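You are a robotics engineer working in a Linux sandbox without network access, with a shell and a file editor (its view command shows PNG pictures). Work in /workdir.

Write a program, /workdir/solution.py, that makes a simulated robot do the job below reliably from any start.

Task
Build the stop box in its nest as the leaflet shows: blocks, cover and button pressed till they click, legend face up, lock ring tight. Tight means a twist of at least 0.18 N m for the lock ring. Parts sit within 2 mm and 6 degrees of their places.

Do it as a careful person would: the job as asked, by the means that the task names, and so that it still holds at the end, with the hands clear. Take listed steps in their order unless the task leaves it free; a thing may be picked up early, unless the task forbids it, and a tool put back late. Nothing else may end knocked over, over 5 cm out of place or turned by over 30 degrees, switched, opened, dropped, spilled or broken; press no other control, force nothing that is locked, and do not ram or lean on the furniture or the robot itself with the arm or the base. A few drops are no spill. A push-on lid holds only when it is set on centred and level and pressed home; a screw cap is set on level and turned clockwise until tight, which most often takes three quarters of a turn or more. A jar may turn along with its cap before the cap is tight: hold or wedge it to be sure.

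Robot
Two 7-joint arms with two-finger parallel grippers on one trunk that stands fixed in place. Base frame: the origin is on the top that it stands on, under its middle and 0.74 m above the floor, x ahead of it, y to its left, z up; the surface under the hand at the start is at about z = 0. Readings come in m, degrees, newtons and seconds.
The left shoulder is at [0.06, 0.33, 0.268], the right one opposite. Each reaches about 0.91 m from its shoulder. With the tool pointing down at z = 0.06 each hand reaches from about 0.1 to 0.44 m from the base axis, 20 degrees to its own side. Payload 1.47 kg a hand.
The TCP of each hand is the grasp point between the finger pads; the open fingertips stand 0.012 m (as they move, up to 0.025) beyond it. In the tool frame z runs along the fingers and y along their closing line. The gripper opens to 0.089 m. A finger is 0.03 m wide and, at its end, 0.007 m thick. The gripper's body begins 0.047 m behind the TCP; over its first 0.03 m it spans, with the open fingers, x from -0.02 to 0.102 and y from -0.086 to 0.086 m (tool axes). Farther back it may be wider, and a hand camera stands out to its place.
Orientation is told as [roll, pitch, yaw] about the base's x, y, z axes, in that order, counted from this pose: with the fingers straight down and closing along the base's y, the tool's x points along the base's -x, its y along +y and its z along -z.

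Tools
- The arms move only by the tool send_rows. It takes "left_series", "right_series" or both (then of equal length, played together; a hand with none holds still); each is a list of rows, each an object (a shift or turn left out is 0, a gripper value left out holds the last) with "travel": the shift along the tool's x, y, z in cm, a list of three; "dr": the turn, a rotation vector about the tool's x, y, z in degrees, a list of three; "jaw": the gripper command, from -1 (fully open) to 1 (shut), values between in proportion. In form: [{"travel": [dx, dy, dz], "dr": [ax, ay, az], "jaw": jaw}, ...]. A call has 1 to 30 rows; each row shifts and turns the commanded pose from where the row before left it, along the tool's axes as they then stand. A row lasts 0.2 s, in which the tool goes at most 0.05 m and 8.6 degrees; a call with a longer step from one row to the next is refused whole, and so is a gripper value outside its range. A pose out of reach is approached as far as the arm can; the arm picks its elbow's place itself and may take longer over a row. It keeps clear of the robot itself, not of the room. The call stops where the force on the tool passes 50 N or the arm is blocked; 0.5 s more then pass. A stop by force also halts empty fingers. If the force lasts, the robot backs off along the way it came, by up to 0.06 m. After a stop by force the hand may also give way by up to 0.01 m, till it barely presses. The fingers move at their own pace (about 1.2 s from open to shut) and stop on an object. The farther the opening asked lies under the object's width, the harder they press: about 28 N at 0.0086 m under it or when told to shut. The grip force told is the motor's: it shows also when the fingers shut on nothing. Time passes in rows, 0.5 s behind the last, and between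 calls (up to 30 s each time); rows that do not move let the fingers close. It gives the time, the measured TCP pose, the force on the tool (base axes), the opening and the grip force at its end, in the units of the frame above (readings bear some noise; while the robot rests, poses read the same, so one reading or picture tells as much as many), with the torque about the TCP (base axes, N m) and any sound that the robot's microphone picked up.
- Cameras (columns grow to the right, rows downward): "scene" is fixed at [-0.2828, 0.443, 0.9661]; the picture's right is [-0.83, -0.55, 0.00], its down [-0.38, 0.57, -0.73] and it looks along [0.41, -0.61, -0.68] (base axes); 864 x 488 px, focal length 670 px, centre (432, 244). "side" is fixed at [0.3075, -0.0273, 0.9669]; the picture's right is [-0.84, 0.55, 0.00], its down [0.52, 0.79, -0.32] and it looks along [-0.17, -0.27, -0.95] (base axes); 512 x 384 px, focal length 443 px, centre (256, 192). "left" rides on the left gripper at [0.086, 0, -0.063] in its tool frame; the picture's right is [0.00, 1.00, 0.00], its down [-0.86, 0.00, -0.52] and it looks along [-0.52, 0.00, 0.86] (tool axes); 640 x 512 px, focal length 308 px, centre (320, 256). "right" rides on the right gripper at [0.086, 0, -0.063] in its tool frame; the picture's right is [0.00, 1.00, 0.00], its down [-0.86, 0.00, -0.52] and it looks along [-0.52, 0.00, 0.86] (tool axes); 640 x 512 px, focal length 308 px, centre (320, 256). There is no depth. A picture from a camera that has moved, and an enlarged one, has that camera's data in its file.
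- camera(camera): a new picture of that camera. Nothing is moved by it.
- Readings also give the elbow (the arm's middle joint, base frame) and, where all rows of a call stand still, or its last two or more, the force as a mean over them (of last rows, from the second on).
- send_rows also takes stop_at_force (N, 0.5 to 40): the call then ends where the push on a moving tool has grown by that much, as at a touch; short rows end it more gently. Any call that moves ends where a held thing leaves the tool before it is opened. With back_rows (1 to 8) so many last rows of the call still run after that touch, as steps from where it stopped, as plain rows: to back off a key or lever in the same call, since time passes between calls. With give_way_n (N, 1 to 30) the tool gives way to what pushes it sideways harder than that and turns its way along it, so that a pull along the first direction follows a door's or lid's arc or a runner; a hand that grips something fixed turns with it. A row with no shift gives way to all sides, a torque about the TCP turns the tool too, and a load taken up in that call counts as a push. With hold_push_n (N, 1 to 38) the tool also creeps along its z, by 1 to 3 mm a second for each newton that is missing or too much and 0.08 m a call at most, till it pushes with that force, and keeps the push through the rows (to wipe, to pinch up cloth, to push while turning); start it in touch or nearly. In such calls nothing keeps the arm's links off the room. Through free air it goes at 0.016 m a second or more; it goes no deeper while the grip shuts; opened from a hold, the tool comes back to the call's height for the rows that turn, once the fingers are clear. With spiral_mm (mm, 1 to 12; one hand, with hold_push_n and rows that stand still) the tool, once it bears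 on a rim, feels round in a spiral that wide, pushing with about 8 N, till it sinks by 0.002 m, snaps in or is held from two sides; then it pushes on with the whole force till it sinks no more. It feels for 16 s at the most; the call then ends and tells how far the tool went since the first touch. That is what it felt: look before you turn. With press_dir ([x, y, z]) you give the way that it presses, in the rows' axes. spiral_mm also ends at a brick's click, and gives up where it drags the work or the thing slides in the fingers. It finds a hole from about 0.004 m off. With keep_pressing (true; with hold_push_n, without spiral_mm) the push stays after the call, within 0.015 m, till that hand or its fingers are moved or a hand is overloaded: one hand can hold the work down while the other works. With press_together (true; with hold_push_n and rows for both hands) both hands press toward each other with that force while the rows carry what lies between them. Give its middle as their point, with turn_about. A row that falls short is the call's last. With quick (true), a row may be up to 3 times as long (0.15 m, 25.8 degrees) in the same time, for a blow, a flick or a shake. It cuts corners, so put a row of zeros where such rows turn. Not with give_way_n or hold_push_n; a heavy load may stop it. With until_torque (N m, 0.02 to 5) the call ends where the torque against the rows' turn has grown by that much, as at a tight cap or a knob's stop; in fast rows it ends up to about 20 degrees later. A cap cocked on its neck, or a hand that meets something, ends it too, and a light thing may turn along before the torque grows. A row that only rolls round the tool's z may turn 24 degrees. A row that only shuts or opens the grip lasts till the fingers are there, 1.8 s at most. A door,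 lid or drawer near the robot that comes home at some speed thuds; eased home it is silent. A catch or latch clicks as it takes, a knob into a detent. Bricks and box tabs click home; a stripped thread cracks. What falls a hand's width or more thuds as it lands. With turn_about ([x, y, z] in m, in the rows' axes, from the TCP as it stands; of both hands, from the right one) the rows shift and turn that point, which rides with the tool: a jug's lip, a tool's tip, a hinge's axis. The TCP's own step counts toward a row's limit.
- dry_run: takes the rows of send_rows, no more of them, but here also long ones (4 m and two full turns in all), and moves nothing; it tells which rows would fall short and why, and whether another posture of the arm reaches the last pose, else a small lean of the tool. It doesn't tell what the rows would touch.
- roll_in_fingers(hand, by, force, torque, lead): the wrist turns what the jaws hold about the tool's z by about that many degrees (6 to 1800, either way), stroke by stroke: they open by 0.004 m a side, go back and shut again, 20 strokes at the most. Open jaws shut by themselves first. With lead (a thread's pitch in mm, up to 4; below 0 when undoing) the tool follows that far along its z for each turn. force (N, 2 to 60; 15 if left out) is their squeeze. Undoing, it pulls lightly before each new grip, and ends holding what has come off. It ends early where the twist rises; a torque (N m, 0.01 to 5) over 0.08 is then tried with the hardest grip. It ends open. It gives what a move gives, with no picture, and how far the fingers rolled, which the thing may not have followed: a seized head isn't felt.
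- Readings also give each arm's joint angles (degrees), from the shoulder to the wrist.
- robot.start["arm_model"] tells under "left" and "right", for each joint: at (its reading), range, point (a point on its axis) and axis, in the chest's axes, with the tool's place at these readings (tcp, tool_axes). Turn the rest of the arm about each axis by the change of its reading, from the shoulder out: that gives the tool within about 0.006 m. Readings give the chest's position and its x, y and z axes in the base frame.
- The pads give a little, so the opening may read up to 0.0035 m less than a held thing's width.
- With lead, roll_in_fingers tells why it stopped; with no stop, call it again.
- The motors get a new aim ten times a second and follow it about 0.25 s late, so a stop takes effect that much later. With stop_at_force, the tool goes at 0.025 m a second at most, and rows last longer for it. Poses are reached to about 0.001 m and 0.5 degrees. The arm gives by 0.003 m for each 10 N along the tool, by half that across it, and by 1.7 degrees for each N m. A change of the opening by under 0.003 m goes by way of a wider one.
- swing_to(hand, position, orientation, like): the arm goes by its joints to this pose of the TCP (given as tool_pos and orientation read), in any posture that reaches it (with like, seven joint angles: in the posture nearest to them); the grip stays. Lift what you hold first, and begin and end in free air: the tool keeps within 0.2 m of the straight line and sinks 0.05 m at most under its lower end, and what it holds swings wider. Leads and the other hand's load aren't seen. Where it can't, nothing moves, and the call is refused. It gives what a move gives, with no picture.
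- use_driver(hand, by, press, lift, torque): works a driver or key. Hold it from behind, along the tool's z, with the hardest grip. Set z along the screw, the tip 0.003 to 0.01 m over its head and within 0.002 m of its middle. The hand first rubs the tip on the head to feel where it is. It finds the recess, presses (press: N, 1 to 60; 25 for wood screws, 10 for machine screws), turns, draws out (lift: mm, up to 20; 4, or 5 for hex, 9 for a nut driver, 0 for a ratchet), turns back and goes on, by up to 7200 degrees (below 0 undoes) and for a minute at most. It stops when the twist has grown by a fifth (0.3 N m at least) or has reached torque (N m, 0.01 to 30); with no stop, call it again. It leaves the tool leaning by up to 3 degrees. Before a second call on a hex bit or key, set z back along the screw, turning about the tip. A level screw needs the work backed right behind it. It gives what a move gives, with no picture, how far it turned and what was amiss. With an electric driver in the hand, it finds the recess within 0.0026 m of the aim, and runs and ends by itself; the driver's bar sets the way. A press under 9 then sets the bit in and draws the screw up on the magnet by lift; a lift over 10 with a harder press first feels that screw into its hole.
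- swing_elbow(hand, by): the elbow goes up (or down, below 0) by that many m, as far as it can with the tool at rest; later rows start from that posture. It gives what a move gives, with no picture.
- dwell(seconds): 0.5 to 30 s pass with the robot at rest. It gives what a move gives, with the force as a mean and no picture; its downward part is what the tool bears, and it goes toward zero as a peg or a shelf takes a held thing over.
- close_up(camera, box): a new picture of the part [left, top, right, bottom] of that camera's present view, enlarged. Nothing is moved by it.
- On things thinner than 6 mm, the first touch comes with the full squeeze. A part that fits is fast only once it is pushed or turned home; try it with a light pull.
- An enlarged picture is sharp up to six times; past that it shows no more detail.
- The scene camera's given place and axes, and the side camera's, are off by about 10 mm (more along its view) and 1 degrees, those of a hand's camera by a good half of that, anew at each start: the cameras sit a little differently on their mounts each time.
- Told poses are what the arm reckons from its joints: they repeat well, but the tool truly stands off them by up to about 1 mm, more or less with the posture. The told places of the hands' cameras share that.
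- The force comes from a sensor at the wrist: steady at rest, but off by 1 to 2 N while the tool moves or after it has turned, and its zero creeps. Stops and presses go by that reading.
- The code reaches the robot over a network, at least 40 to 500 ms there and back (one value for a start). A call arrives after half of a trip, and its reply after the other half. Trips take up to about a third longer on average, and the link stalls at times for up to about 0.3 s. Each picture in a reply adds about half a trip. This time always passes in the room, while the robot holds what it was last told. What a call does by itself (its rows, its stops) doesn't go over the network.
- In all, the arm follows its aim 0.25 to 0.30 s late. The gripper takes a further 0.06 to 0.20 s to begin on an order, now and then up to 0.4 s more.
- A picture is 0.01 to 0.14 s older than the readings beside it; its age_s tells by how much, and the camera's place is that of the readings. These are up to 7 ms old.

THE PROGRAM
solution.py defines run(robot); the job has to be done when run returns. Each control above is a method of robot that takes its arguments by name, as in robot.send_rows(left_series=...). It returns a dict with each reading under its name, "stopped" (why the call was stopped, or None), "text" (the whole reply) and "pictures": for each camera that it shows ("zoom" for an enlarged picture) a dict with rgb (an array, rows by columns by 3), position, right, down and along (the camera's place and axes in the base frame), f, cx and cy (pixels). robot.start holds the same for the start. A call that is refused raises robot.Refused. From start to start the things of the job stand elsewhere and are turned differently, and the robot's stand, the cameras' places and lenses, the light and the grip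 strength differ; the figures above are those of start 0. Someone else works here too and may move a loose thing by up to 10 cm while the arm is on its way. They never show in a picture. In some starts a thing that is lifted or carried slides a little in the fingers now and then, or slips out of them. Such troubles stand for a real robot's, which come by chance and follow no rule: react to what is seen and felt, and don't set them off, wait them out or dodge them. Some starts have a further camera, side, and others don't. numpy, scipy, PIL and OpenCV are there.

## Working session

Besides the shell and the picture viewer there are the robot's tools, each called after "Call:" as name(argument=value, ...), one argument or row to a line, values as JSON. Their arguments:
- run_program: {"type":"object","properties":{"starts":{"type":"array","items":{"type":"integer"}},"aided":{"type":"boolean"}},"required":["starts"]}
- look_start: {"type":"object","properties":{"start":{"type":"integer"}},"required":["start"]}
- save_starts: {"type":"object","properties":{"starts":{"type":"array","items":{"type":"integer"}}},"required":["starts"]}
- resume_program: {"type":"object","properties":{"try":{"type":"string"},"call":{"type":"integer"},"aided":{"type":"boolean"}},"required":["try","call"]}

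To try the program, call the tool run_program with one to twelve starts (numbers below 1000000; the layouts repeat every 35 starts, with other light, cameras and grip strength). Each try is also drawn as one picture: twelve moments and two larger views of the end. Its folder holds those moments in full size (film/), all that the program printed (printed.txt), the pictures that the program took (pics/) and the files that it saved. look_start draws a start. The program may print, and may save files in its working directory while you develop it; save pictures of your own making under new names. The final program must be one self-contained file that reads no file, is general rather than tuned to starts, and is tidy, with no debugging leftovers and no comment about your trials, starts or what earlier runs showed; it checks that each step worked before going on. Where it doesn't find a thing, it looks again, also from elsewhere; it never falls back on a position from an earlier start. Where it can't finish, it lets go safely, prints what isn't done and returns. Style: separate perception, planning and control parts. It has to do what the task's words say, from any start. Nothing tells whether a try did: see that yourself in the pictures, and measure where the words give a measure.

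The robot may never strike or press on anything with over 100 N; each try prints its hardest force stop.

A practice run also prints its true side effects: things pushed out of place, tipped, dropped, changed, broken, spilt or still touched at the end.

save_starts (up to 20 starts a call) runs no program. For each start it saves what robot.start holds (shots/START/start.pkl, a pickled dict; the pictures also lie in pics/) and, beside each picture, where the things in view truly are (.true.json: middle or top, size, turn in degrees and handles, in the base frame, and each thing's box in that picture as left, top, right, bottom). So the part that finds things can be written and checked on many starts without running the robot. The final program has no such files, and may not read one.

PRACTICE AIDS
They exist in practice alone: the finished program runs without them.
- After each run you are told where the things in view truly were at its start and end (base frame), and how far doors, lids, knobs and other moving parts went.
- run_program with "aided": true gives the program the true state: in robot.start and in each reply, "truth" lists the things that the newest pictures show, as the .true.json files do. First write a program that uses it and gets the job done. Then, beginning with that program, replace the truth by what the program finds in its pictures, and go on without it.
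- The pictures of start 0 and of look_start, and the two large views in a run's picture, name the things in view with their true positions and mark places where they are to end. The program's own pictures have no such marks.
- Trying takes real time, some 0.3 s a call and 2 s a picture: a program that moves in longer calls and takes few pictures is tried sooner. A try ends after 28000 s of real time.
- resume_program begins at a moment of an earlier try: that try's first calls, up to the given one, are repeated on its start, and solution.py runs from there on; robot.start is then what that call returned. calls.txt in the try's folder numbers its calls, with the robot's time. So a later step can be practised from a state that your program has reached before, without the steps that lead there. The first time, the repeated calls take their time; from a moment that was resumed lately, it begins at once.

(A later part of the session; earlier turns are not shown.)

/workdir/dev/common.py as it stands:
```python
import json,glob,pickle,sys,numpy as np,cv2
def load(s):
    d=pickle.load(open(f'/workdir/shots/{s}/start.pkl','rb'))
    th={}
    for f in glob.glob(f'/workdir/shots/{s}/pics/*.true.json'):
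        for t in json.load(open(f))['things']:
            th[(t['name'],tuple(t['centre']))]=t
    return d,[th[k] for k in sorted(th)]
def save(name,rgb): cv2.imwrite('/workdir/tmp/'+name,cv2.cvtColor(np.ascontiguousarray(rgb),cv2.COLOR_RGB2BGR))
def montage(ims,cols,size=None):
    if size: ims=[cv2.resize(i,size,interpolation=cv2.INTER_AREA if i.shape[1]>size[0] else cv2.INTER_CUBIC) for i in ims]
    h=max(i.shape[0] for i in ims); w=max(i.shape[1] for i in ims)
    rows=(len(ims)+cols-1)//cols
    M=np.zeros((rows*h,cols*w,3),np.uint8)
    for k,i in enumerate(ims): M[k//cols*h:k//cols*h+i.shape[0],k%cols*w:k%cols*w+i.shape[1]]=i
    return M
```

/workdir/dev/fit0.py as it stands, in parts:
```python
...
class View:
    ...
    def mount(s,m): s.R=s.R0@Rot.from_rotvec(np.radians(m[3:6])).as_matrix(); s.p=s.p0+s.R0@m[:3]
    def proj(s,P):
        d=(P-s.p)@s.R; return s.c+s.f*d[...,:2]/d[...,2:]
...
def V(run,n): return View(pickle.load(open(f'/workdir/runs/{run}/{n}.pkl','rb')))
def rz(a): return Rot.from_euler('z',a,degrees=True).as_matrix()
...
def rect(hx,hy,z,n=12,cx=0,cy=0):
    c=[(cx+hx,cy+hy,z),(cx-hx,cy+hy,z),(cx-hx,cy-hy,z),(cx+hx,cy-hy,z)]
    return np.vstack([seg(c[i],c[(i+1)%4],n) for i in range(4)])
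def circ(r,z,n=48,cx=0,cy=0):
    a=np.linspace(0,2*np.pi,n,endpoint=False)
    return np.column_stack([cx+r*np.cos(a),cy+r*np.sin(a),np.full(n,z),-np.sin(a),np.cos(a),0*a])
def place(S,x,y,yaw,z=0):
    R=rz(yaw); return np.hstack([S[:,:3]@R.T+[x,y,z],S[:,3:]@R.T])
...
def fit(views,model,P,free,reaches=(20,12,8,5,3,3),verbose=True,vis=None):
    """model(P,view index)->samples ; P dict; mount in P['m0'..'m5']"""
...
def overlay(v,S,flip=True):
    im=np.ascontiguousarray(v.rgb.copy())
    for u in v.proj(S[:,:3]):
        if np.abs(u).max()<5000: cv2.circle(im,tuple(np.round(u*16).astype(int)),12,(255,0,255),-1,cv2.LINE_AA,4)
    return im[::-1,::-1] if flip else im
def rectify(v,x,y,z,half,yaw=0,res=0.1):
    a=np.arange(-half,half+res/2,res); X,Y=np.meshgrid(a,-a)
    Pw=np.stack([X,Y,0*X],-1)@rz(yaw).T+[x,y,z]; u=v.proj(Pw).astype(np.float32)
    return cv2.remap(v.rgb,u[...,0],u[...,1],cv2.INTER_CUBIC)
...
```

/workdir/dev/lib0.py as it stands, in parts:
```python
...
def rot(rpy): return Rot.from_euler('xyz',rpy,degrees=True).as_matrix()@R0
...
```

View /workdir/tmp/o.png

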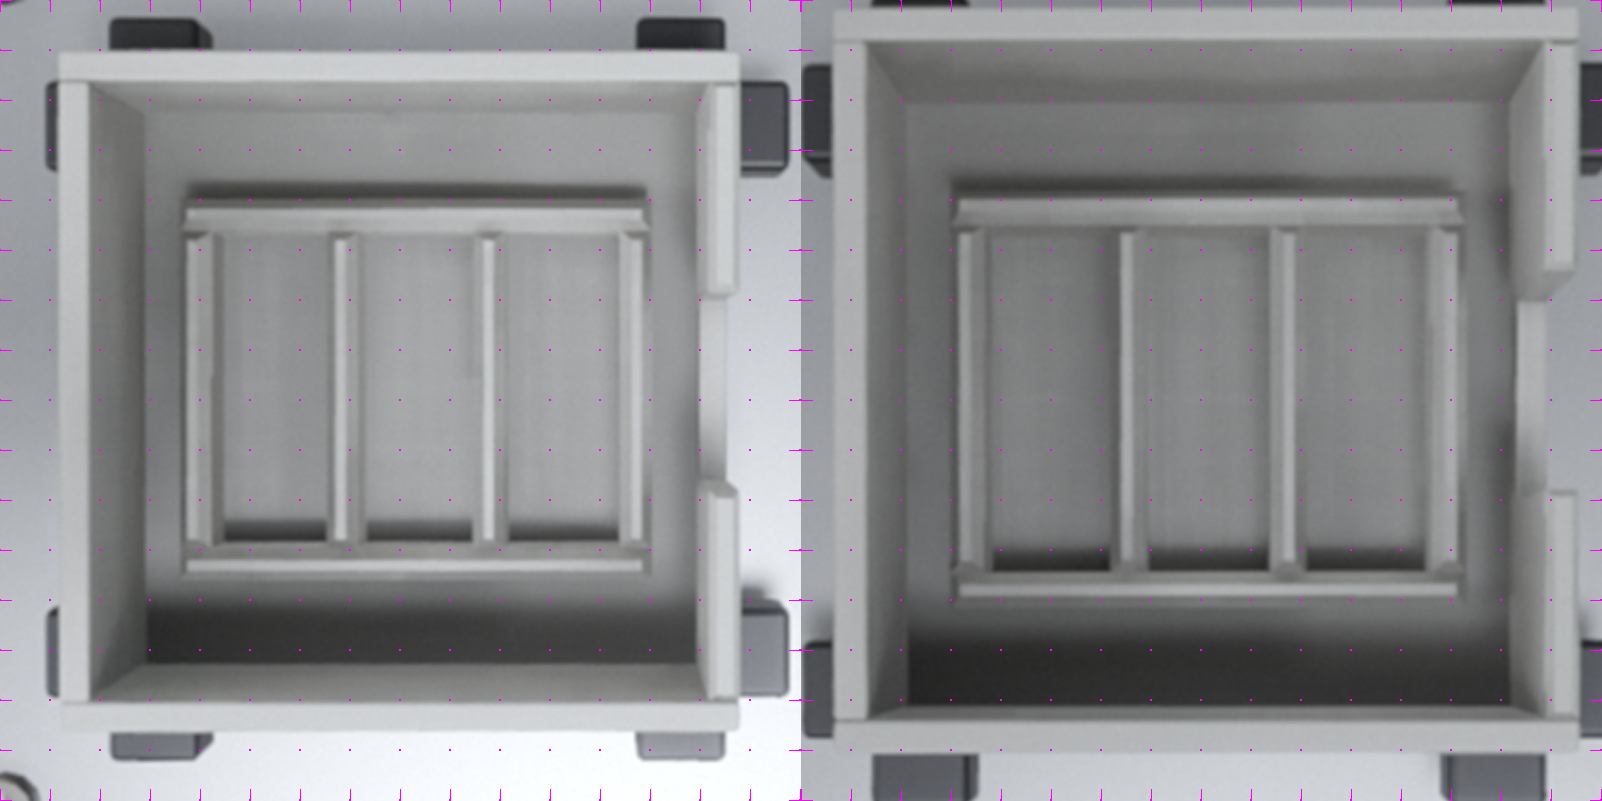

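```bash
cd /workdir/dev; cat > m2.py <<'E'
from fit0 import *
run='005_start0'
P0=pickle.load(open('P0.pkl','rb')); mm=['m%d'%i for i in range(6)]
vs=[V(run,'base%d'%i) for i in range(9)]
def model(P,i): return place(np.vstack([rect(34,34,36,20),rect(31,31,36,20)]),P['x'],P['y'],P['yaw'],P['dz'])
def vis(P,i):
    S=model(P,i); c=S[:,:3]-[P['x'],P['y'],0]; n=np.cross(S[:,3:],[0,0,1]); f=((vs[i].p-S[:,:3])*n).sum(1)
    L=c@rz(P['yaw']); slot=(L[:,0]>25)
    return np.r_[f[:80]<-5,f[80:]>5]&~slot
P0=fit(vs,model,dict(P0,dz=0),mm+['x','y','yaw'],(3,2,2),vis=vis); pickle.dump(P0,open('P1.pkl','wb'))
Q=[fit([vs[i]],lambda P,_:model(P,i),P0,['x','y','yaw','dz'],(3,2,2),vis=lambda P,_:vis(P,i)) for i in range(9)]
# profiles across ribs at assumed heights
def prof(i,z,axis):
    q=Q[i]; im=rectify(vs[i],q['x'],q['y'],z+q['dz'],40,q['yaw']).astype(float).mean(2)
    return im[320:480].mean(0) if axis==0 else im[::-1,370:430].mean(1)
for z in (15,16,17,18):
  print('z',z)
  for i,axis in ((7,0),(8,0),(0,0),(2,0),(4,0),(7,1),(8,1),(0,1),(3,1)):
    p=prof(i,z,axis); d=np.gradient(p); pk=[k for k in range(130,671) if abs(d[k])>3 and abs(d[k])==np.abs(d[k-3:k+4]).max()]
    print(i,axis,' '.join('%.1f%s'%((k-400)/10,'+' if d[k]>0 else '-') for k in pk))
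q=Q[6]; v=vs[6]
a=np.arange(-40,40.01,0.1); Y,Z=np.meshgrid(a,np.arange(45,-0.01,-0.1))
def side(xx):
    u=v.proj(np.stack([0*Y+xx,Y,Z+q['dz']],-1)@rz(q['yaw']).T+[q['x'],q['y'],0]).astype(np.float32); im=cv2.remap(v.rgb,u[...,0],u[...,1],cv2.INTER_CUBIC)
    for k in range(0,451,50):
        for j in range(0,801,50): im[max(k-1,0):k+1,max(j-1,0):j+1]=(255,0,255)
    return im
save('o.png',cv2.resize(side(34)[:,200:600],None,fx=2,fy=2))
E
python3 m2.py
```

```text
{'m0': -2.07, 'm1': 2.88, 'm2': 1.41, 'm3': -0.57, 'm4': -0.09, 'm5': -0.12, 'x': 283.84, 'y': -366.21, 'yaw': -90.16} med 0.13
{'x': 283.62, 'y': -366.48, 'yaw': -90.11, 'dz': 0.37} med 0.1
{'x': 283.89, 'y': -366.35, 'yaw': -90.13, 'dz': 0.12} med 0.11
{'x': 283.79, 'y': -366.06, 'yaw': -90.14, 'dz': -0.18} med 0.05
{'x': 283.76, 'y': -366.25, 'yaw': -90.17, 'dz': -0.05} med 0.06
{'x': 283.86, 'y': -366.06, 'yaw': -90.16, 'dz': -0.09} med 0.09
{'x': 283.83, 'y': -366.21, 'yaw': -90.21, 'dz': -0.02} med 0.02
{'x': 283.52, 'y': -365.17, 'yaw': -90.21, 'dz': -0.44} med 0.06
{'x': 284.71, 'y': -365.97, 'yaw': -90.08, 'dz': -0.25} med 0.1
{'x': 283.84, 'y': -366.81, 'yaw': -90.01, 'dz': 0.16} med 0.07
z 15
7 0 -26.1- -25.4+ -24.3- -22.7- -21.4+ -10.0- -9.0+ -7.9- -6.5- -5.7+ 7.3+ 8.5- 22.4+ 23.7+ 24.8-
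8 0 -25.9- -25.0+ -23.9- -22.5- -8.7+ -7.5- 6.3+ 7.7+ 8.8- 22.7+ 25.1- 26.2-
0 0 -26.1+ -25.1+ -9.9+ -8.8+ -7.6- -6.0- 6.2+ 7.6+ 8.8- 21.7+ 22.6+ 25.1- 26.1-
2 0 -23.6- -10.9+ -9.6- -7.3- 5.3+ 6.8- 8.9- 11.8+ 21.5+ 23.2- 25.1-
4 0 -26.8+ -23.4- -22.8+ -21.2- -11.6- -6.5+ -5.0- 4.0- 7.7+ 10.0+ 11.3- 24.0+
7 1 -20.9+ -19.9+ -18.7- -16.7- -15.2+ -14.2+ 17.5+ 20.1- 21.2- 22.9+
8 1 -20.6+ -19.5+ -18.3- -17.0- -14.7+ 17.8+ 20.6- 21.4- 22.8+
0 1 -25.2+ -21.5- -19.6+ -17.6+ -16.1- 18.7+ 22.6-
3 1 -22.7+ -21.4- -18.8- 16.0+ 16.7- 17.6- 21.7+ 25.2-
z 16
7 0 -25.9- -25.2+ -24.1- -22.5- -21.2+ -9.9- -8.9+ -7.8- -6.4- -5.6+ 7.4+ 8.5- 22.4+ 23.7+ 24.7-
8 0 -25.8- -24.9+ -23.7- -22.4- -8.7+ -7.5- 6.3+ 7.6+ 8.7- 22.6+ 25.0- 26.0-
0 0 -25.9+ -25.0+ -9.8+ -8.7+ -7.6- -5.9- 6.1+ 7.5+ 8.7- 21.6+ 22.4+ 25.0- 26.0-
2 0 -26.7+ -23.0- -10.4+ -9.1- -6.8- 5.7+ 7.3- 9.3- 12.2+ 21.9+ 23.6- 25.5-
4 0 -23.7- -23.2+ -21.6- -12.0- -7.0+ -5.5- 3.5- 7.2+ 9.4+ 10.7- 23.3+
7 1 -20.8+ -19.8+ -18.7- -16.6- -15.2+ -14.2+ 17.4+ 20.0- 21.1- 22.8+
8 1 -20.6+ -19.5+ -18.3- -17.0- -14.7+ 17.7+ 20.4- 21.2- 22.6+
0 1 -25.6+ -22.0- -20.0+ -18.0+ -16.6- 18.1+ 21.9-
3 1 -22.0+ -20.7- -18.1- 16.5+ 17.2- 18.1- 22.1+ 25.5-
z 17
7 0 -25.7- -25.0+ -23.9- -22.3- -21.0+ -9.6- -8.8+ -7.7- -6.3- -5.4+ 7.4+ 8.6- 22.4+ 23.7+ 24.7-
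8 0 -25.7- -24.8+ -23.6- -22.2- -8.6+ -7.5- 6.3+ 7.6+ 8.7- 22.5+ 24.9- 25.9-
0 0 -25.8+ -24.9+ -9.7+ -8.7+ -7.5- -5.9- 6.1+ 7.5+ 8.7- 21.5+ 22.3+ 24.8- 25.8-
2 0 -26.1+ -22.4- -9.8+ -8.6- -6.3- 6.2+ 7.7- 9.7- 12.6+ 22.2+ 24.0- 25.8-
4 0 -24.1- -21.9- -12.4- -7.5+ -6.0- 3.0- 6.6+ 8.9+ 10.2- 22.7+ 26.4-
7 1 -20.7+ -19.7+ -18.6- -16.5- -15.1+ -14.1+ 17.3+ 19.9- 21.0- 22.7+
8 1 -20.7+ -19.5+ -18.3- -17.0- -14.7+ 17.5+ 20.2- 21.0- 22.4+
0 1 -26.0+ -22.4- -20.5+ -18.5+ -17.1- 17.4+ 21.2-
3 1 -21.3+ -20.0- -17.4- 17.0+ 17.7- 18.6- 22.5+ 25.9-
z 18
7 0 -25.5- -24.8+ -23.7- -22.1- -20.8+ -9.6- -8.7+ -7.5- -6.2- -5.3+ 7.5+ 8.6- 22.3+ 23.6+ 24.7-
8 0 -25.6- -24.7+ -23.5- -22.1- -8.6+ -7.4- 6.2+ 7.6+ 8.7- 22.4+ 24.8- 25.8-
0 0 -25.6+ -24.7+ -9.7+ -8.6+ -7.5- -5.8- 6.1+ 7.5+ 8.6- 21.4+ 22.2+ 24.7- 25.7-
2 0 -25.4+ -21.8- -9.3+ -8.0- -5.8- 6.6+ 8.2- 10.1- 13.0+ 22.6+ 24.3- 26.2-
4 0 -24.5- -23.9+ -22.3- -12.9- -7.9+ -6.4- 2.5- 6.1+ 8.3+ 9.6- 22.1+ 25.8-
7 1 -20.6+ -19.6+ -18.5- -16.5- -15.0+ -14.0+ 17.3+ 19.8- 21.0- 22.6+
8 1 -20.6+ -19.5+ -18.3- -17.1- -14.8+ 17.3+ 20.1- 20.8- 22.2+
0 1 -26.4+ -22.9- -21.0+ -19.0+ -17.5- 16.7+ 20.5-
3 1 -20.6+ -19.3- -16.8- 17.5+ 18.1- 19.0- 23.0+ 26.4-
```

View /workdir/tmp/o.png

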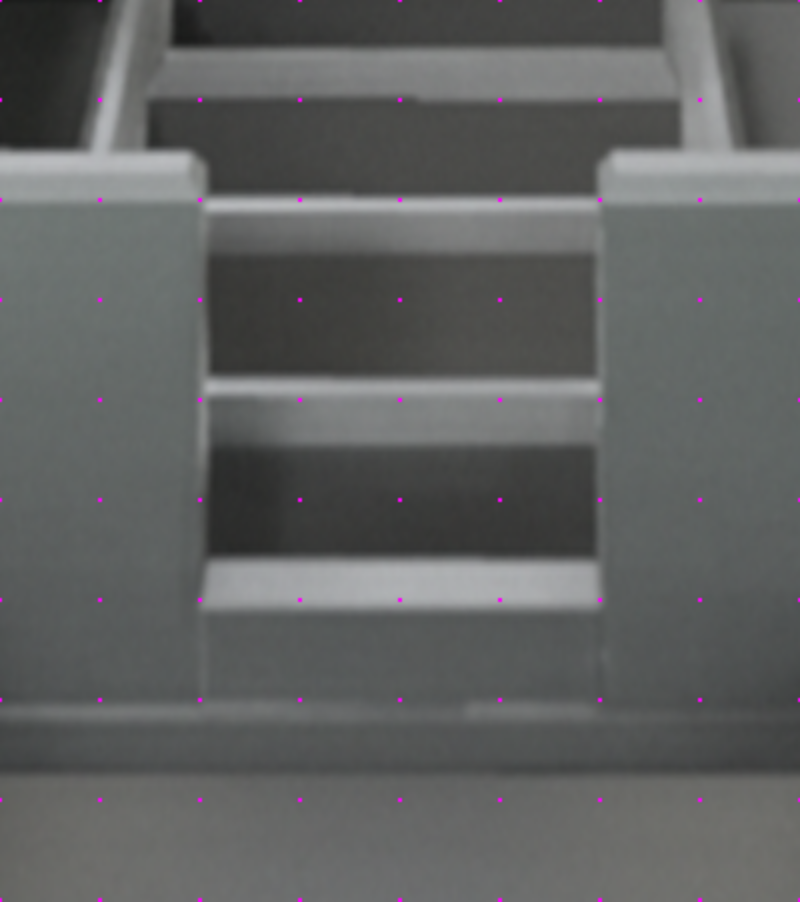

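```bash
cd /workdir/dev; cat > m3.py <<'E'
from fit0 import *
run='005_start0'
P0=pickle.load(open('P1.pkl','rb')); mm=['m%d'%i for i in range(6)]; M={k:P0[k] for k in mm}
def VV(n):
    v=V(run,n); v.mount(np.array([M[k] for k in mm])); return v
def grid(im,step=50):
    im=im.copy()
    for k in range(0,im.shape[0],step):
        for j in range(0,im.shape[1],step): im[max(k-1,0):k+1,max(j-1,0):j+1]=(255,0,255)
    return im
def plane(v,o,ex,ey,hx,hy,res=0.1):
    X,Y=np.meshgrid(np.arange(-hx,hx+res/2,res),-np.arange(-hy,hy+res/2,res))
    u=v.proj(np.array(o)+X[...,None]*ex+Y[...,None]*ey).astype(np.float32); return grid(cv2.remap(v.rgb,u[...,0],u[...,1],cv2.INTER_CUBIC))
if __name__=='__main__':
    R=rz(-157); ims=[]
    g=np.array([176.5,-45.5,0])
    for n in ['gland0','gland1','gland4']: ims.append(plane(VV(n),g+[0,0,21],R[:,0],R[:,1],25,25))
    ims.append(plane(VV('gland5'),g-17*R[:,0]+[0,0,10],-R[:,1],R[:,2],25,25))
    ims.append(plane(VV('gland3'),g+[0,0,10],-R[:,0],R[:,2],25,25))
    R=rz(71); ims.append(plane(VV('green3'),np.array([384.5,-248,25])-6*R[:,0],-R[:,1],R[:,2],25,25))
    ims.append(plane(VV('green0'),np.array([384.5,-248,41]),R[:,0],R[:,1],25,25))
    ims.append(plane(VV('ring0'),np.array([346.5,-153,10]),R[:,0],R[:,1],25,25))
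    save('o.png',np.clip(montage(ims,4)*1.3,0,255).astype(np.uint8))
E
python3 m3.py
```

```text
(no output)
```

View /workdir/tmp/o.png

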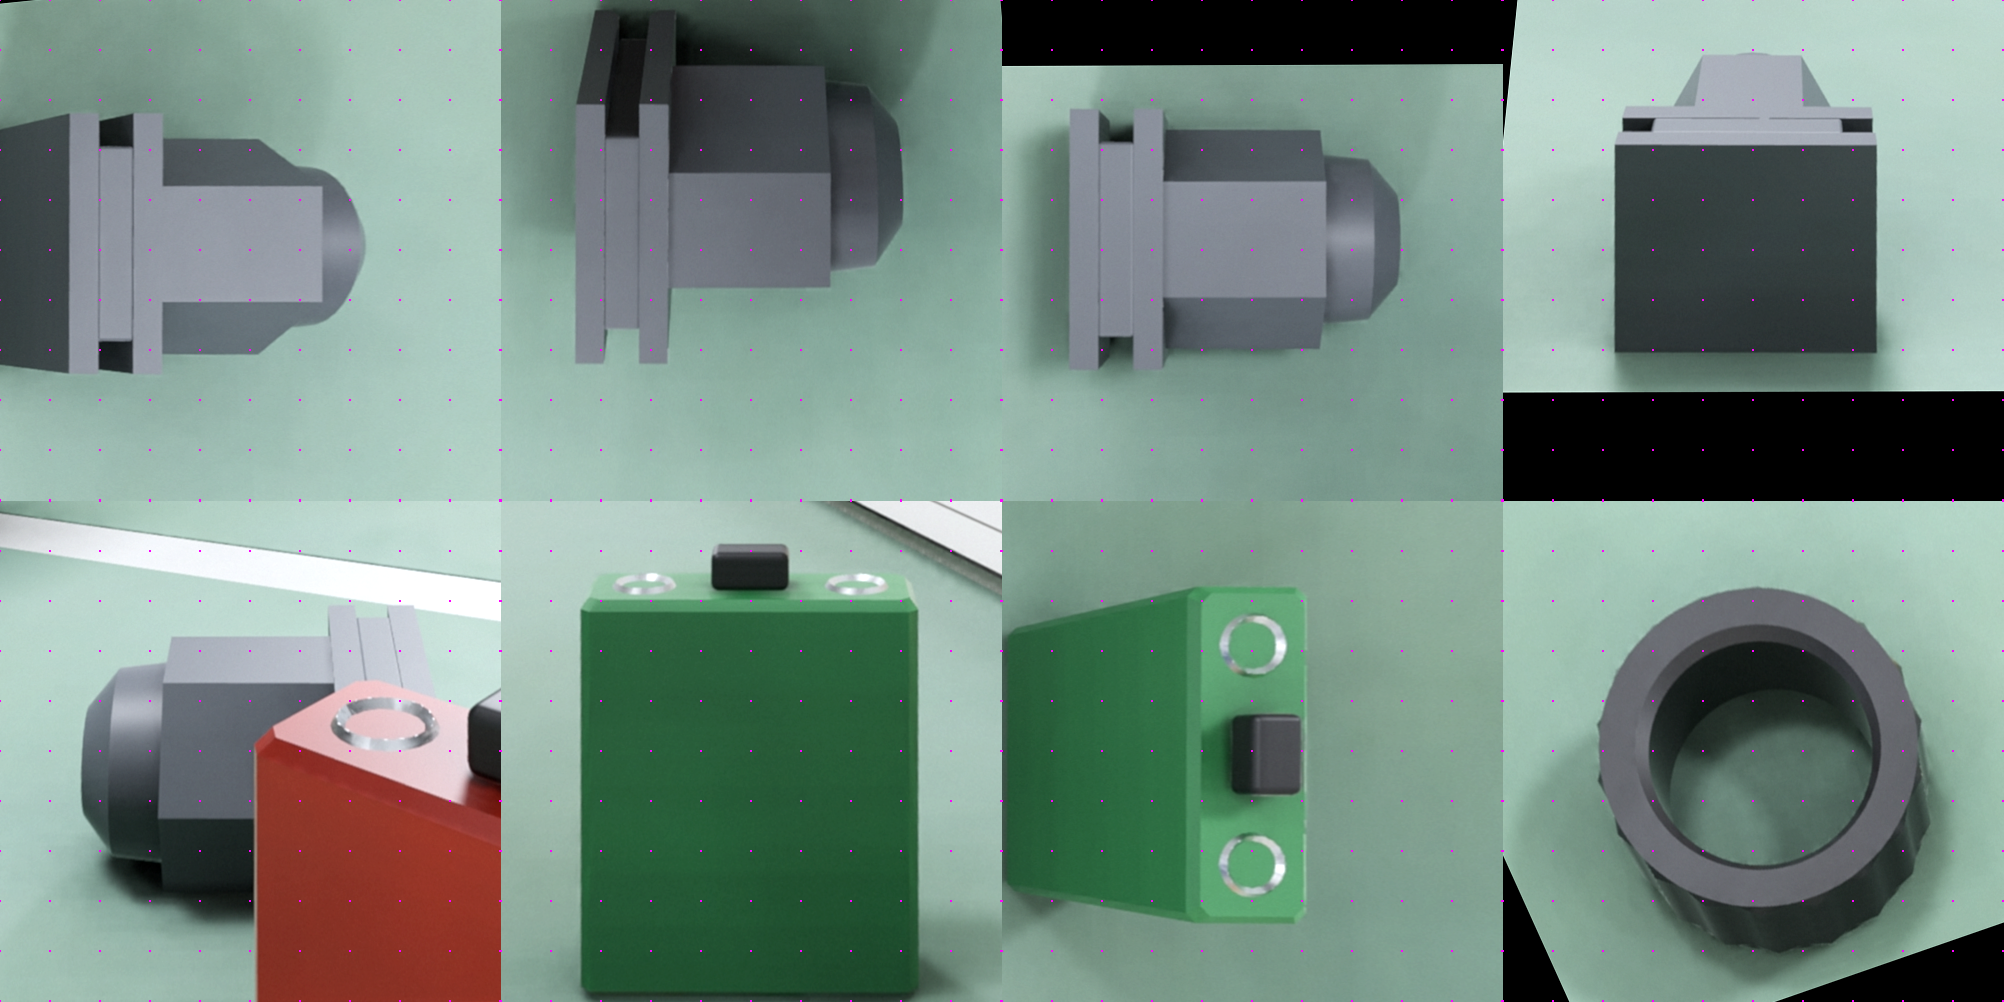

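```bash
cd /workdir/dev; cat > m4.py <<'E'
from m3 import *
ims=[]; Z=np.array([0,0,1.])
def upright(n,c,hx=35,hy=25):
    v=VV(n); d=np.array(c,float)-v.p; d[2]=0; d/=np.linalg.norm(d); print(n,'elev',np.degrees(np.arctan2(v.p[2]-c[2],np.linalg.norm((v.p-c)[:2]))))
    return plane(v,c,np.cross(d,Z),Z,hx,hy)
ims.append(upright('button0',[166.5,-234,15]))
ims.append(upright('legend2',[308.5,-61,15]))
ims.append(plane(VV('legend0'),[308.5,-61,19],np.array([1,0,0]),np.array([0,1,0]),35,25))
for i in range(3): ims.append(VV('cover%d'%i).rgb[::-1,::-1])
save('o.png',montage(ims,3))
E
python3 m4.py
```

```text
button0 elev 18.998194156886637
legend2 elev 17.141679476543686
```

View /workdir/tmp/o.png

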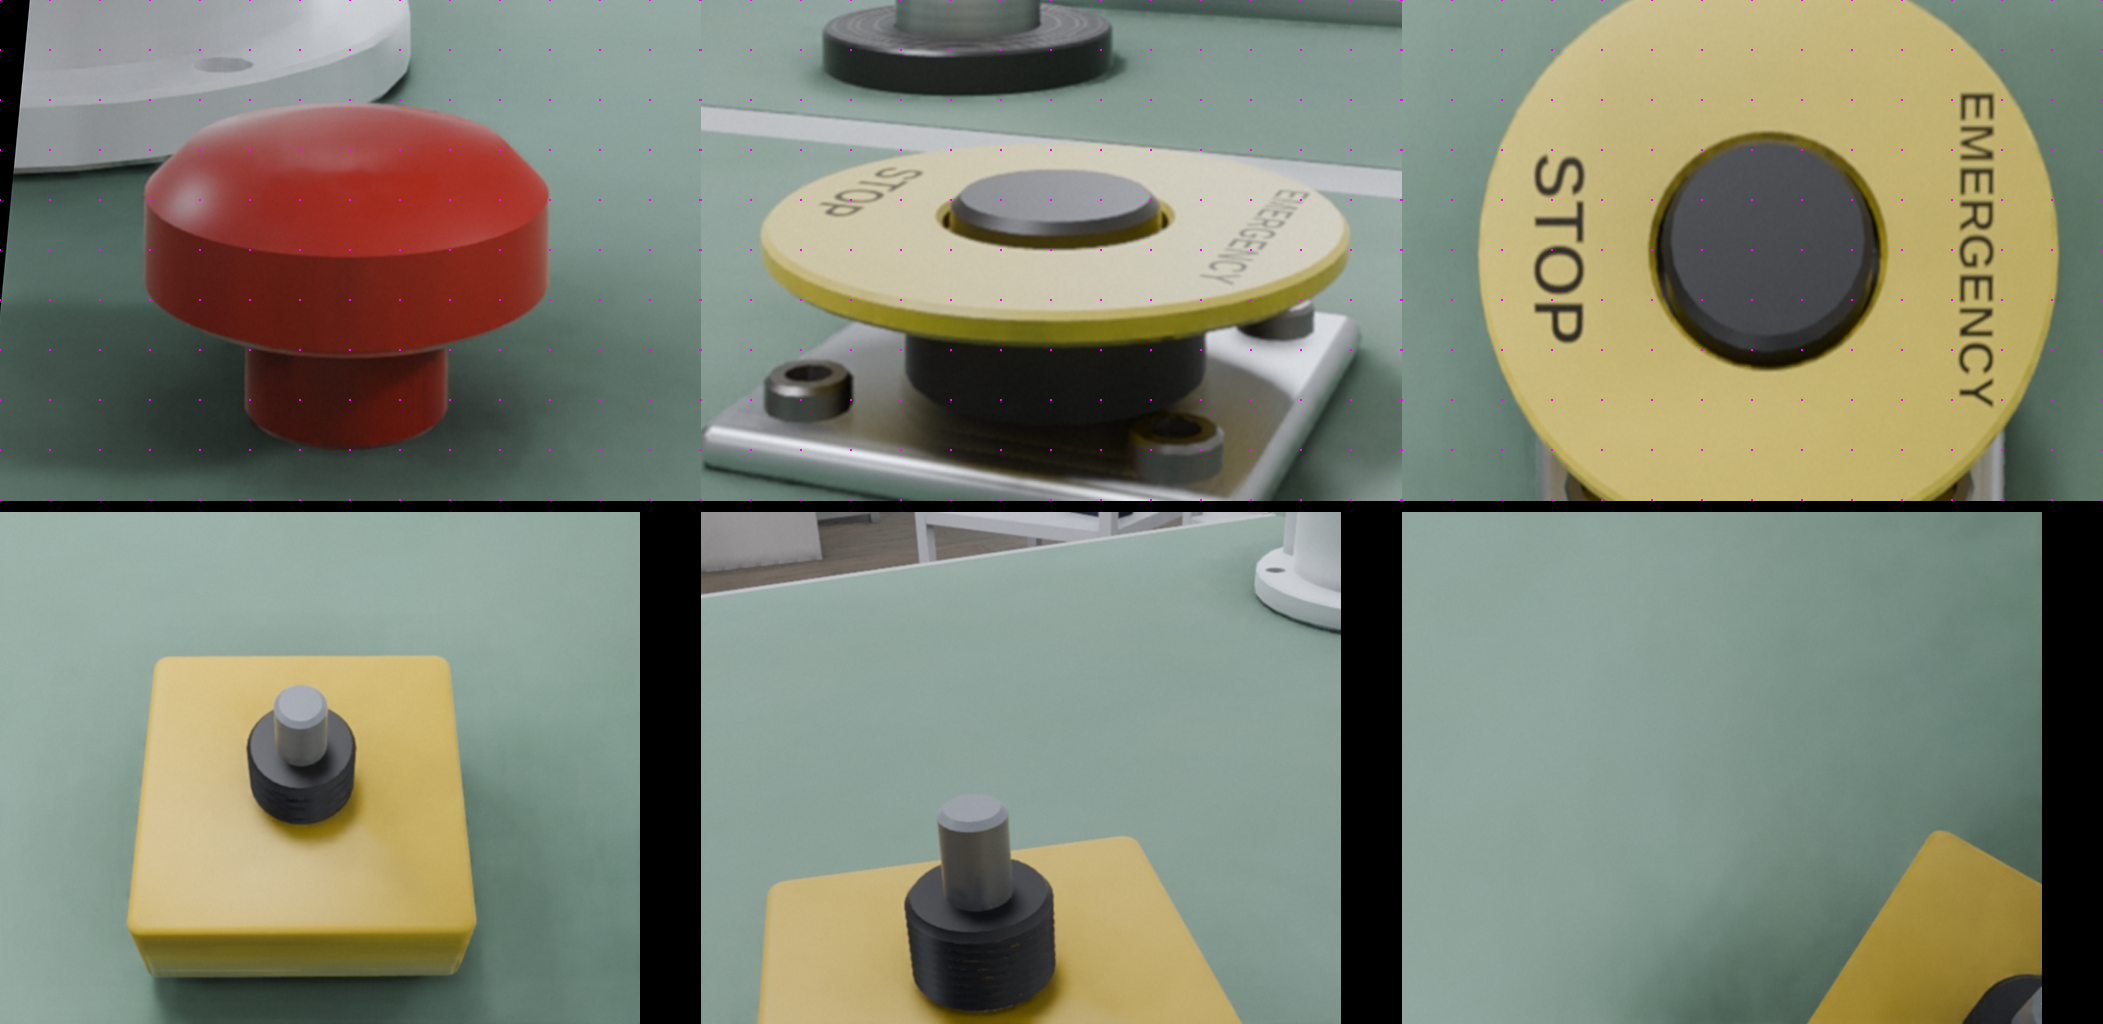

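```bash
cd /workdir/dev; cat > lay.py <<'E'
from common import *
def corners(t):
    a=np.radians(t['yaw']); R=np.array([[np.cos(a),-np.sin(a)],[np.sin(a),np.cos(a)]]); h=np.array(t['size'][:2])/2
    if 'base' in t['name']: h=np.array([.054,.054])
    if any(n in t['name'] for n in('ring','button','legend','disc')):
        b=np.linspace(0,6.28,24); return t['centre'][:2]+h[0]*np.c_[np.cos(b),np.sin(b)]
    u=np.linspace(-1,1,40); P=np.vstack([np.c_[u,0*u+1],np.c_[u,0*u-1],np.c_[0*u+1,u],np.c_[0*u-1,u]])*h
    return P@R.T+t['centre'][:2]
L=[];LL=[];E=[]
for s in range(35):
    d,th=load(s); th=[t for t in th if 'size' in t]
    leg=[t for t in th if 'legend' in t['name']][0]['centre']
    for i,a in enumerate(th):
        if not any(n in a['name'] for n in ['gland','block','ring','button','box cover','legend']): continue
        E.append((round(a['centre'][1]-leg[1],3),round(a['centre'][0]-leg[0],3),s,a['name']))
        for j,b in enumerate(th):
            if i==j: continue
            g=np.linalg.norm(corners(a)[:,None]-corners(b)[None],axis=2).min()
            (LL if 'leaf' in b['name'] else L).append((round(g*1000),s,a['name'],b['name']))
print(sorted(L)[:24]);print(sorted(LL)[:12]); print(sorted(E)[:8]); print(sorted(E)[-6:])
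save('o.png',montage([load(s)[0]['pictures'][c]['rgb'] for s,c in [(3,'side'),(27,'side'),(14,'side'),(31,'side'),(27,'scene'),(31,'scene')]],3,(640,420)))
E
python3 lay.py
```

```text
[(2, 9, 'red contact block', 'stop box base'), (3, 25, 'green contact block', 'stop box base'), (4, 31, 'red contact block', 'stop box base'), (5, 34, 'mushroom button', 'stop box base'), (10, 15, 'cable gland', 'stop box base'), (15, 33, 'mushroom button', 'stop box base'), (17, 32, 'green contact block', 'legend plate'), (17, 32, 'legend plate', 'green contact block'), (19, 12, 'stop box cover', 'stop box base'), (21, 3, 'legend plate', 'red contact block'), (21, 3, 'red contact block', 'legend plate'), (21, 16, 'green contact block', 'stop box base'), (21, 16, 'lock ring', 'stop box base'), (21, 21, 'legend plate', 'red contact block'), (21, 21, 'red contact block', 'legend plate'), (21, 25, 'stop box cover', 'stop box base'), (22, 7, 'red contact block', 'stop box base'), (22, 12, 'red contact block', 'stop box cover'), (22, 12, 'stop box cover', 'red contact block'), (22, 13, 'stop box cover', 'stop box base'), (23, 13, 'cable gland', 'stop box base'), (23, 28, 'cable gland', 'red contact block'), (23, 28, 'red contact block', 'cable gland'), (24, 6, 'red contact block', 'stop box base')]
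[(21, 32, 'red contact block', 'leaflet'), (26, 2, 'mushroom button', 'leaflet'), (30, 20, 'mushroom button', 'leaflet'), (31, 3, 'red contact block', 'leaflet'), (31, 9, 'stop box cover', 'leaflet'), (31, 25, 'cable gland', 'leaflet'), (34, 1, 'cable gland', 'leaflet'), (36, 18, 'red contact block', 'leaflet'), (36, 23, 'red contact block', 'leaflet'), (37, 4, 'cable gland', 'leaflet'), (37, 33, 'cable gland', 'leaflet'), (38, 0, 'red contact block', 'leaflet')]
[(-0.567, -0.12, 19, 'mushroom button'), (-0.552, -0.155, 6, 'mushroom button'), (-0.537, 0.154, 1, 'stop box cover'), (-0.525, 0.006, 22, 'stop box cover'), (-0.521, -0.036, 13, 'lock ring'), (-0.518, -0.164, 13, 'mushroom button'), (-0.514, -0.057, 2, 'lock ring'), (-0.512, -0.11, 0, 'stop box cover')]
[(0.076, -0.028, 5, 'green contact block'), (0.081, -0.031, 15, 'red contact block'), (0.083, -0.135, 26, 'red contact block'), (0.083, 0.158, 18, 'green contact block'), (0.084, -0.198, 1, 'red contact block'), (0.084, 0.092, 17, 'red contact block')]
```

View /workdir/tmp/o.png

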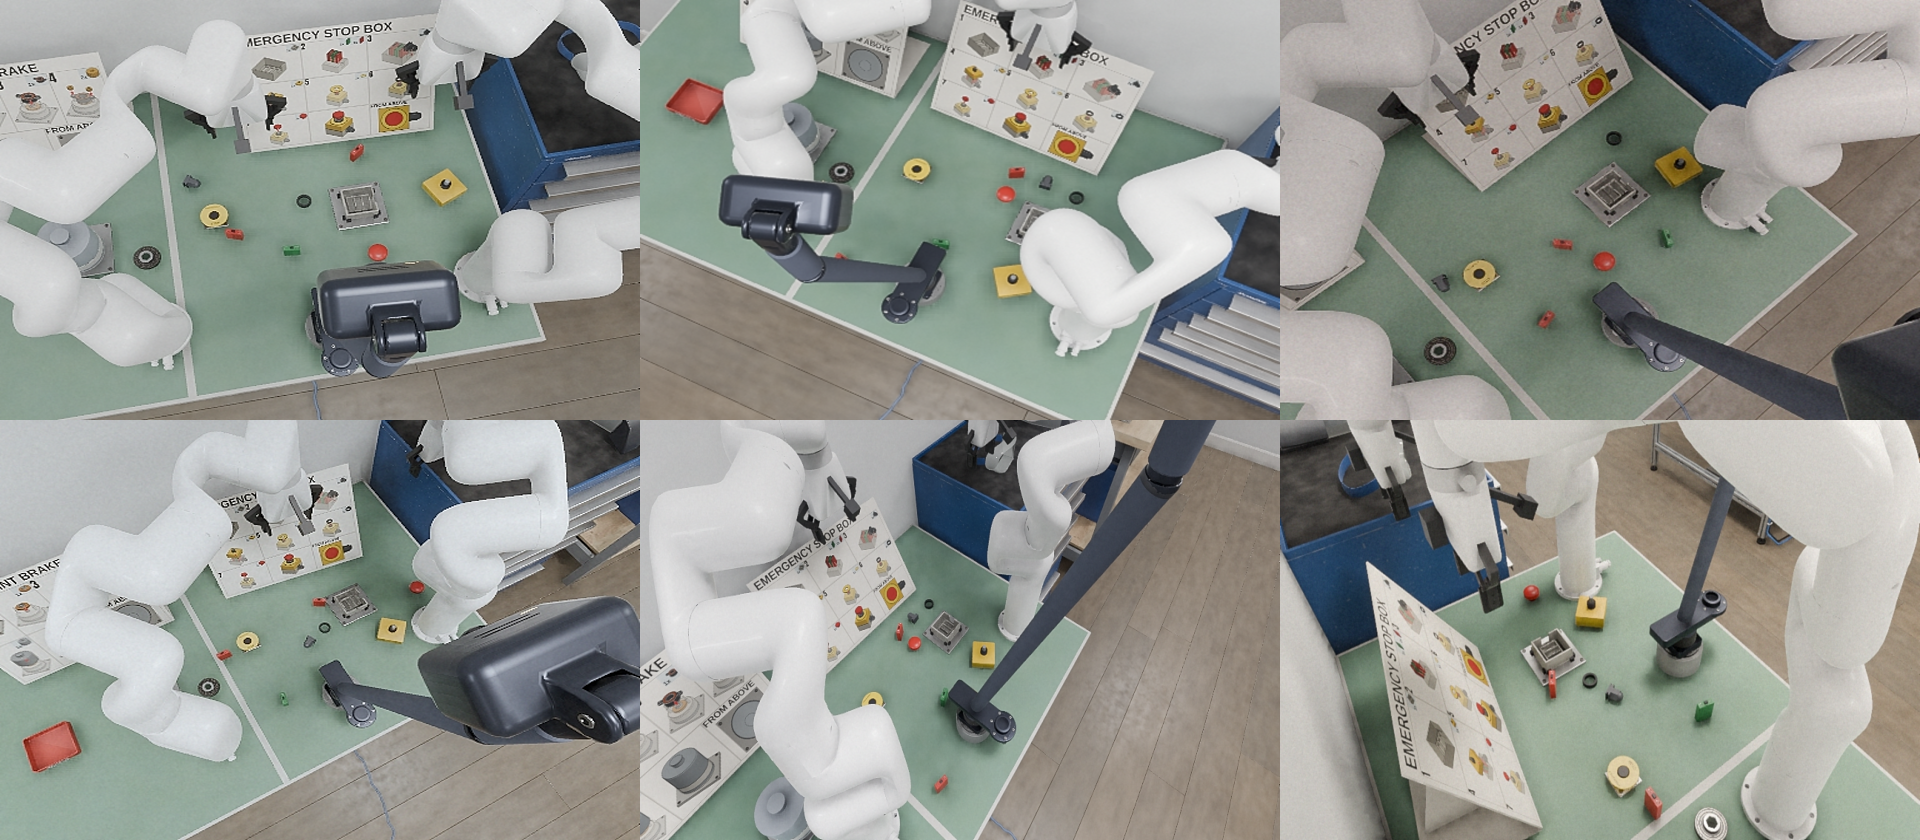

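```bash
cd /workdir/dev; cat > m5.py <<'E'
from m3 import *
def tool_view(run,n):
    v=V(run,n); a=np.radians(31.16)
    v.R0=np.column_stack([[0,1,0],[-np.cos(a),0,-np.sin(a)],[-np.sin(a),0,np.cos(a)]]); v.p0=np.array([86.,0,-63]); v.mount(np.array([M[k] for k in mm])); return v
X=np.array([1.,0,0]);Y=np.array([0,1.,0]);Z=np.array([0,0,1.])
ims=[]
v=tool_view('004_start0','own-1'); v.rgb=(255*(v.rgb/255.)**0.55).astype(np.uint8)
for s in (1,-1): ims.append(plane(v,[0,s*44.35,0],X,-Z,25,35))
v=tool_view('004_start0','own1'); v.rgb=(255*(v.rgb/255.)**0.55).astype(np.uint8)
ims.append(plane(v,[15,0,0],Y,-Z,25,35))
v=VV('cover0'); c=np.array([198.5,-573.2,0]); R=rz(155)
ims.append(plane(v,c+[0,0,35],-R[:,1],Z,25,35))
save('o.png',montage(ims,4))
# cover fit
vs=[VV('cover0'),VV('cover1')]
P=dict(M,x=198.5,y=-573,yaw=155,h=33.7,zt=30.3,zb=5,r1=11,z1=46,r2=5,z2=61)
def model(P,i): return place(np.vstack([rect(P['h'],P['h'],P['zt']),seg([-34,34,P['zb']],[-34,-34,P['zb']]),circ(P['r1'],P['z1'],24),circ(P['r1'],P['zt']+0.7,24),circ(P['r2']-1,P['z2'],12)]),P['x'],P['y'],P['yaw'])
save('o2.png',montage([overlay(v,model(P,i)) for i,v in enumerate(vs)],2))
E
python3 m5.py
```

```text
(no output)
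```

View /workdir/tmp/o.png

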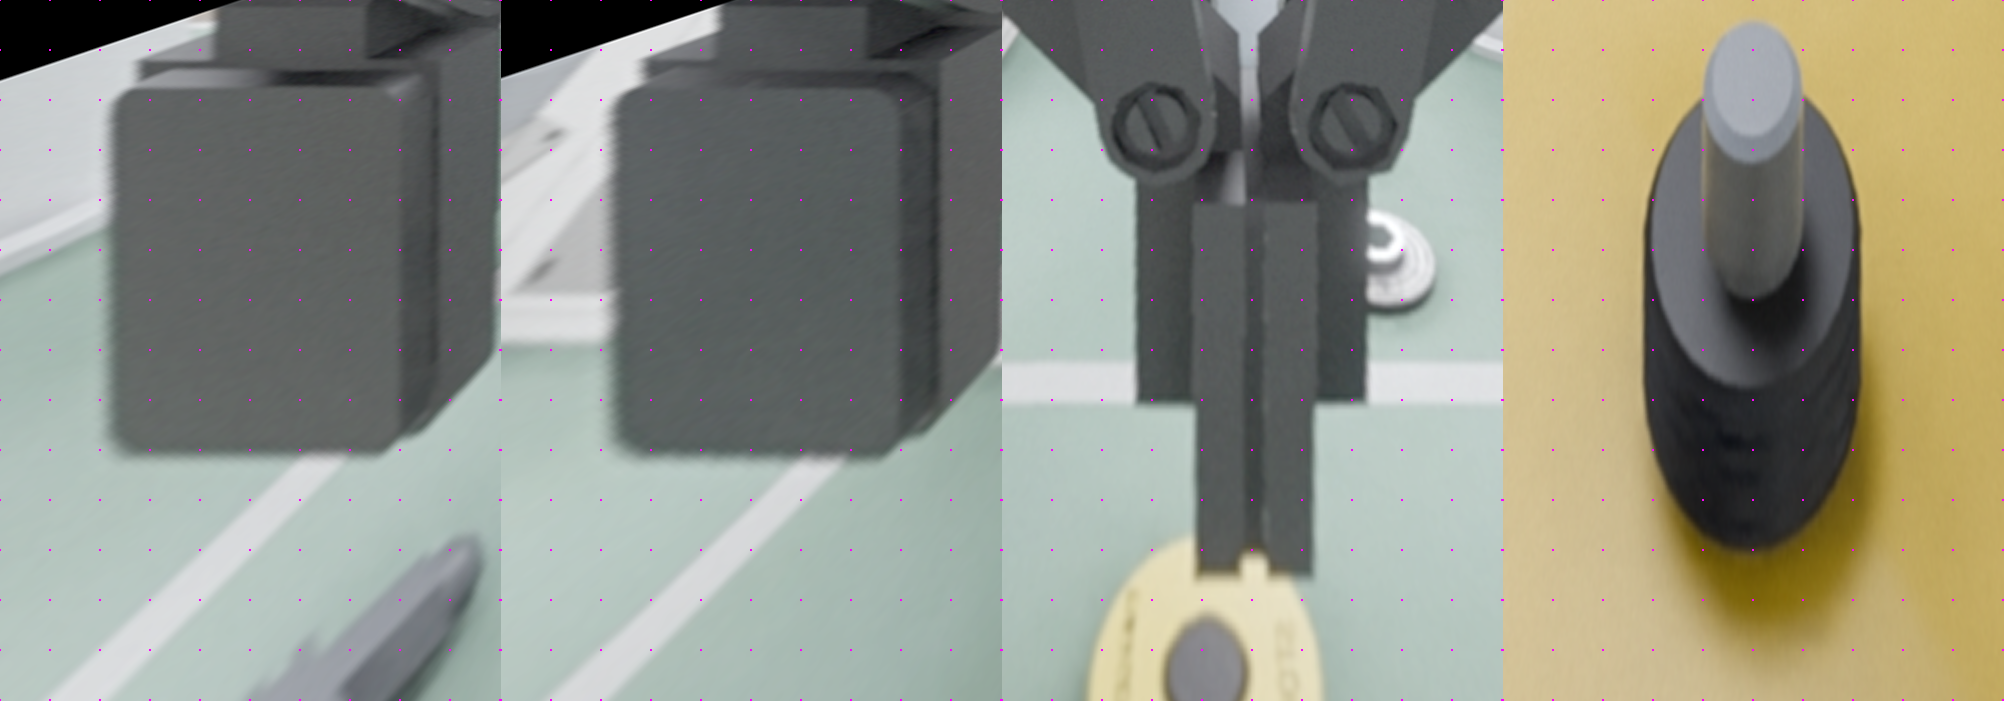

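View /workdir/tmp/o2.png

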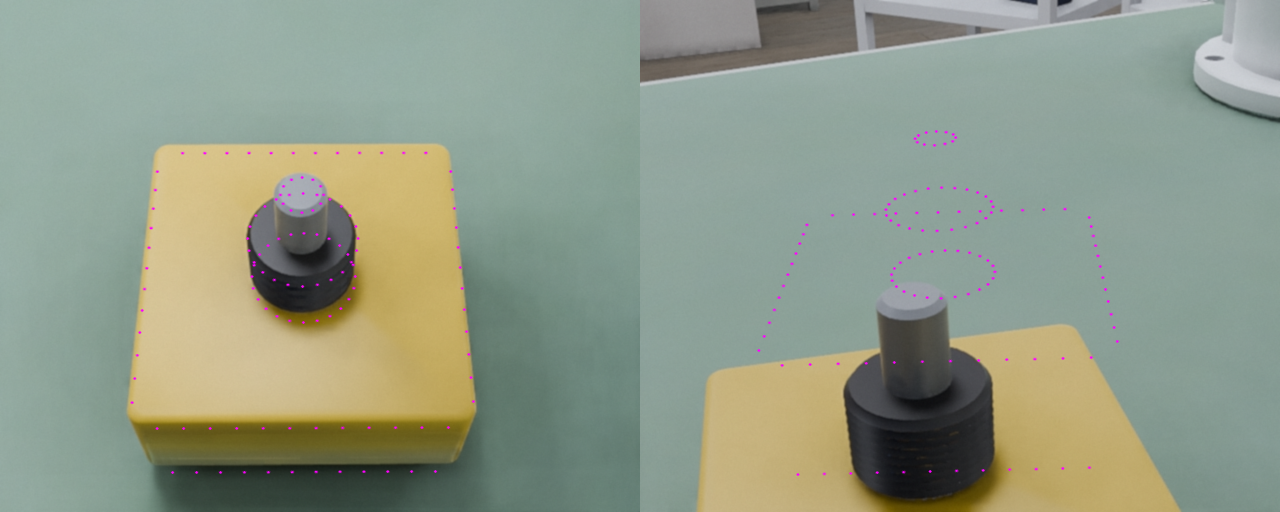

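```bash
cd /workdir/dev; cat > mnt.py <<'E'
from common import *; from lib0 import rot
from scipy.spatial.transform import Rotation as Rot
np.set_printoptions(precision=2,suppress=True)
for s in range(0,35,4):
    d,_=load(s); o=[]
    for h in ('right','left'):
        p=d['pictures'][h]; R=rot(d[h+'_orientation']); A=np.column_stack([p['right'],p['down'],p['along']])
        o+=[R.T@(p['position']-np.array(d[h+'_tool_pos']))*1000,(R.T@A)[:,2]*100,round(p['f'],1),p['rgb'].shape]
    print(s,*o)
save('o.png',montage([load(s)[0]['pictures']['right']['rgb'][::-1,::-1] for s in range(1,33,2)],4,(480,384)))
E
python3 mnt.py
```

```text
0 [ 85.5   -0.32 -63.1 ] [-51.74  -0.04  85.58] 308.0 (512, 640, 3) [ 86.2    0.15 -63.5 ] [-51.75  -0.05  85.57] 308.0 (512, 640, 3)
4 [ 86.9   0.6 -63. ] [-51.74  -0.08  85.58] 308.0 (512, 640, 3) [ 86.4   0.6 -63.8] [-51.7   -0.07  85.6 ] 308.0 (512, 640, 3)
8 [ 86.8    0.35 -63.  ] [-51.74   0.16  85.57] 308.0 (512, 640, 3) [ 86.4   0.2 -63.4] [-51.77   0.13  85.56] 308.0 (512, 640, 3)
12 [ 87.1   0.6 -63.5] [-51.62  -0.01  85.65] 308.0 (512, 640, 3) [ 86.09   0.4  -63.55] [-51.59   0.09  85.67] 308.0 (512, 640, 3)
16 [ 85.3   0.2 -63.3] [-51.74  -0.09  85.58] 308.0 (512, 640, 3) [ 85.78  -0.15 -63.8 ] [-51.64  -0.14  85.63] 308.0 (512, 640, 3)
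20 [ 88.4  -0.6 -61.5] [-51.7    0.14  85.6 ] 308.0 (512, 640, 3) [ 85.91  -0.5  -63.65] [-51.75   0.17  85.57] 308.0 (512, 640, 3)
24 [ 85.4   0.5 -63.1] [-51.47   0.1   85.73] 308.0 (512, 640, 3) [ 86.    0.  -63.8] [-51.52   0.03  85.71] 308.0 (512, 640, 3)
28 [ 86.79   0.56 -63.05] [-51.86   0.02  85.5 ] 308.0 (512, 640, 3) [ 86.3   0.2 -63.8] [-51.74  -0.02  85.57] 308.0 (512, 640, 3)
32 [ 86.8   -0.85 -63.4 ] [-51.79   0.    85.54] 308.0 (512, 640, 3) [ 86.4   -0.31 -63.6 ] [-51.82   0.04  85.53] 308.0 (512, 640, 3)
```

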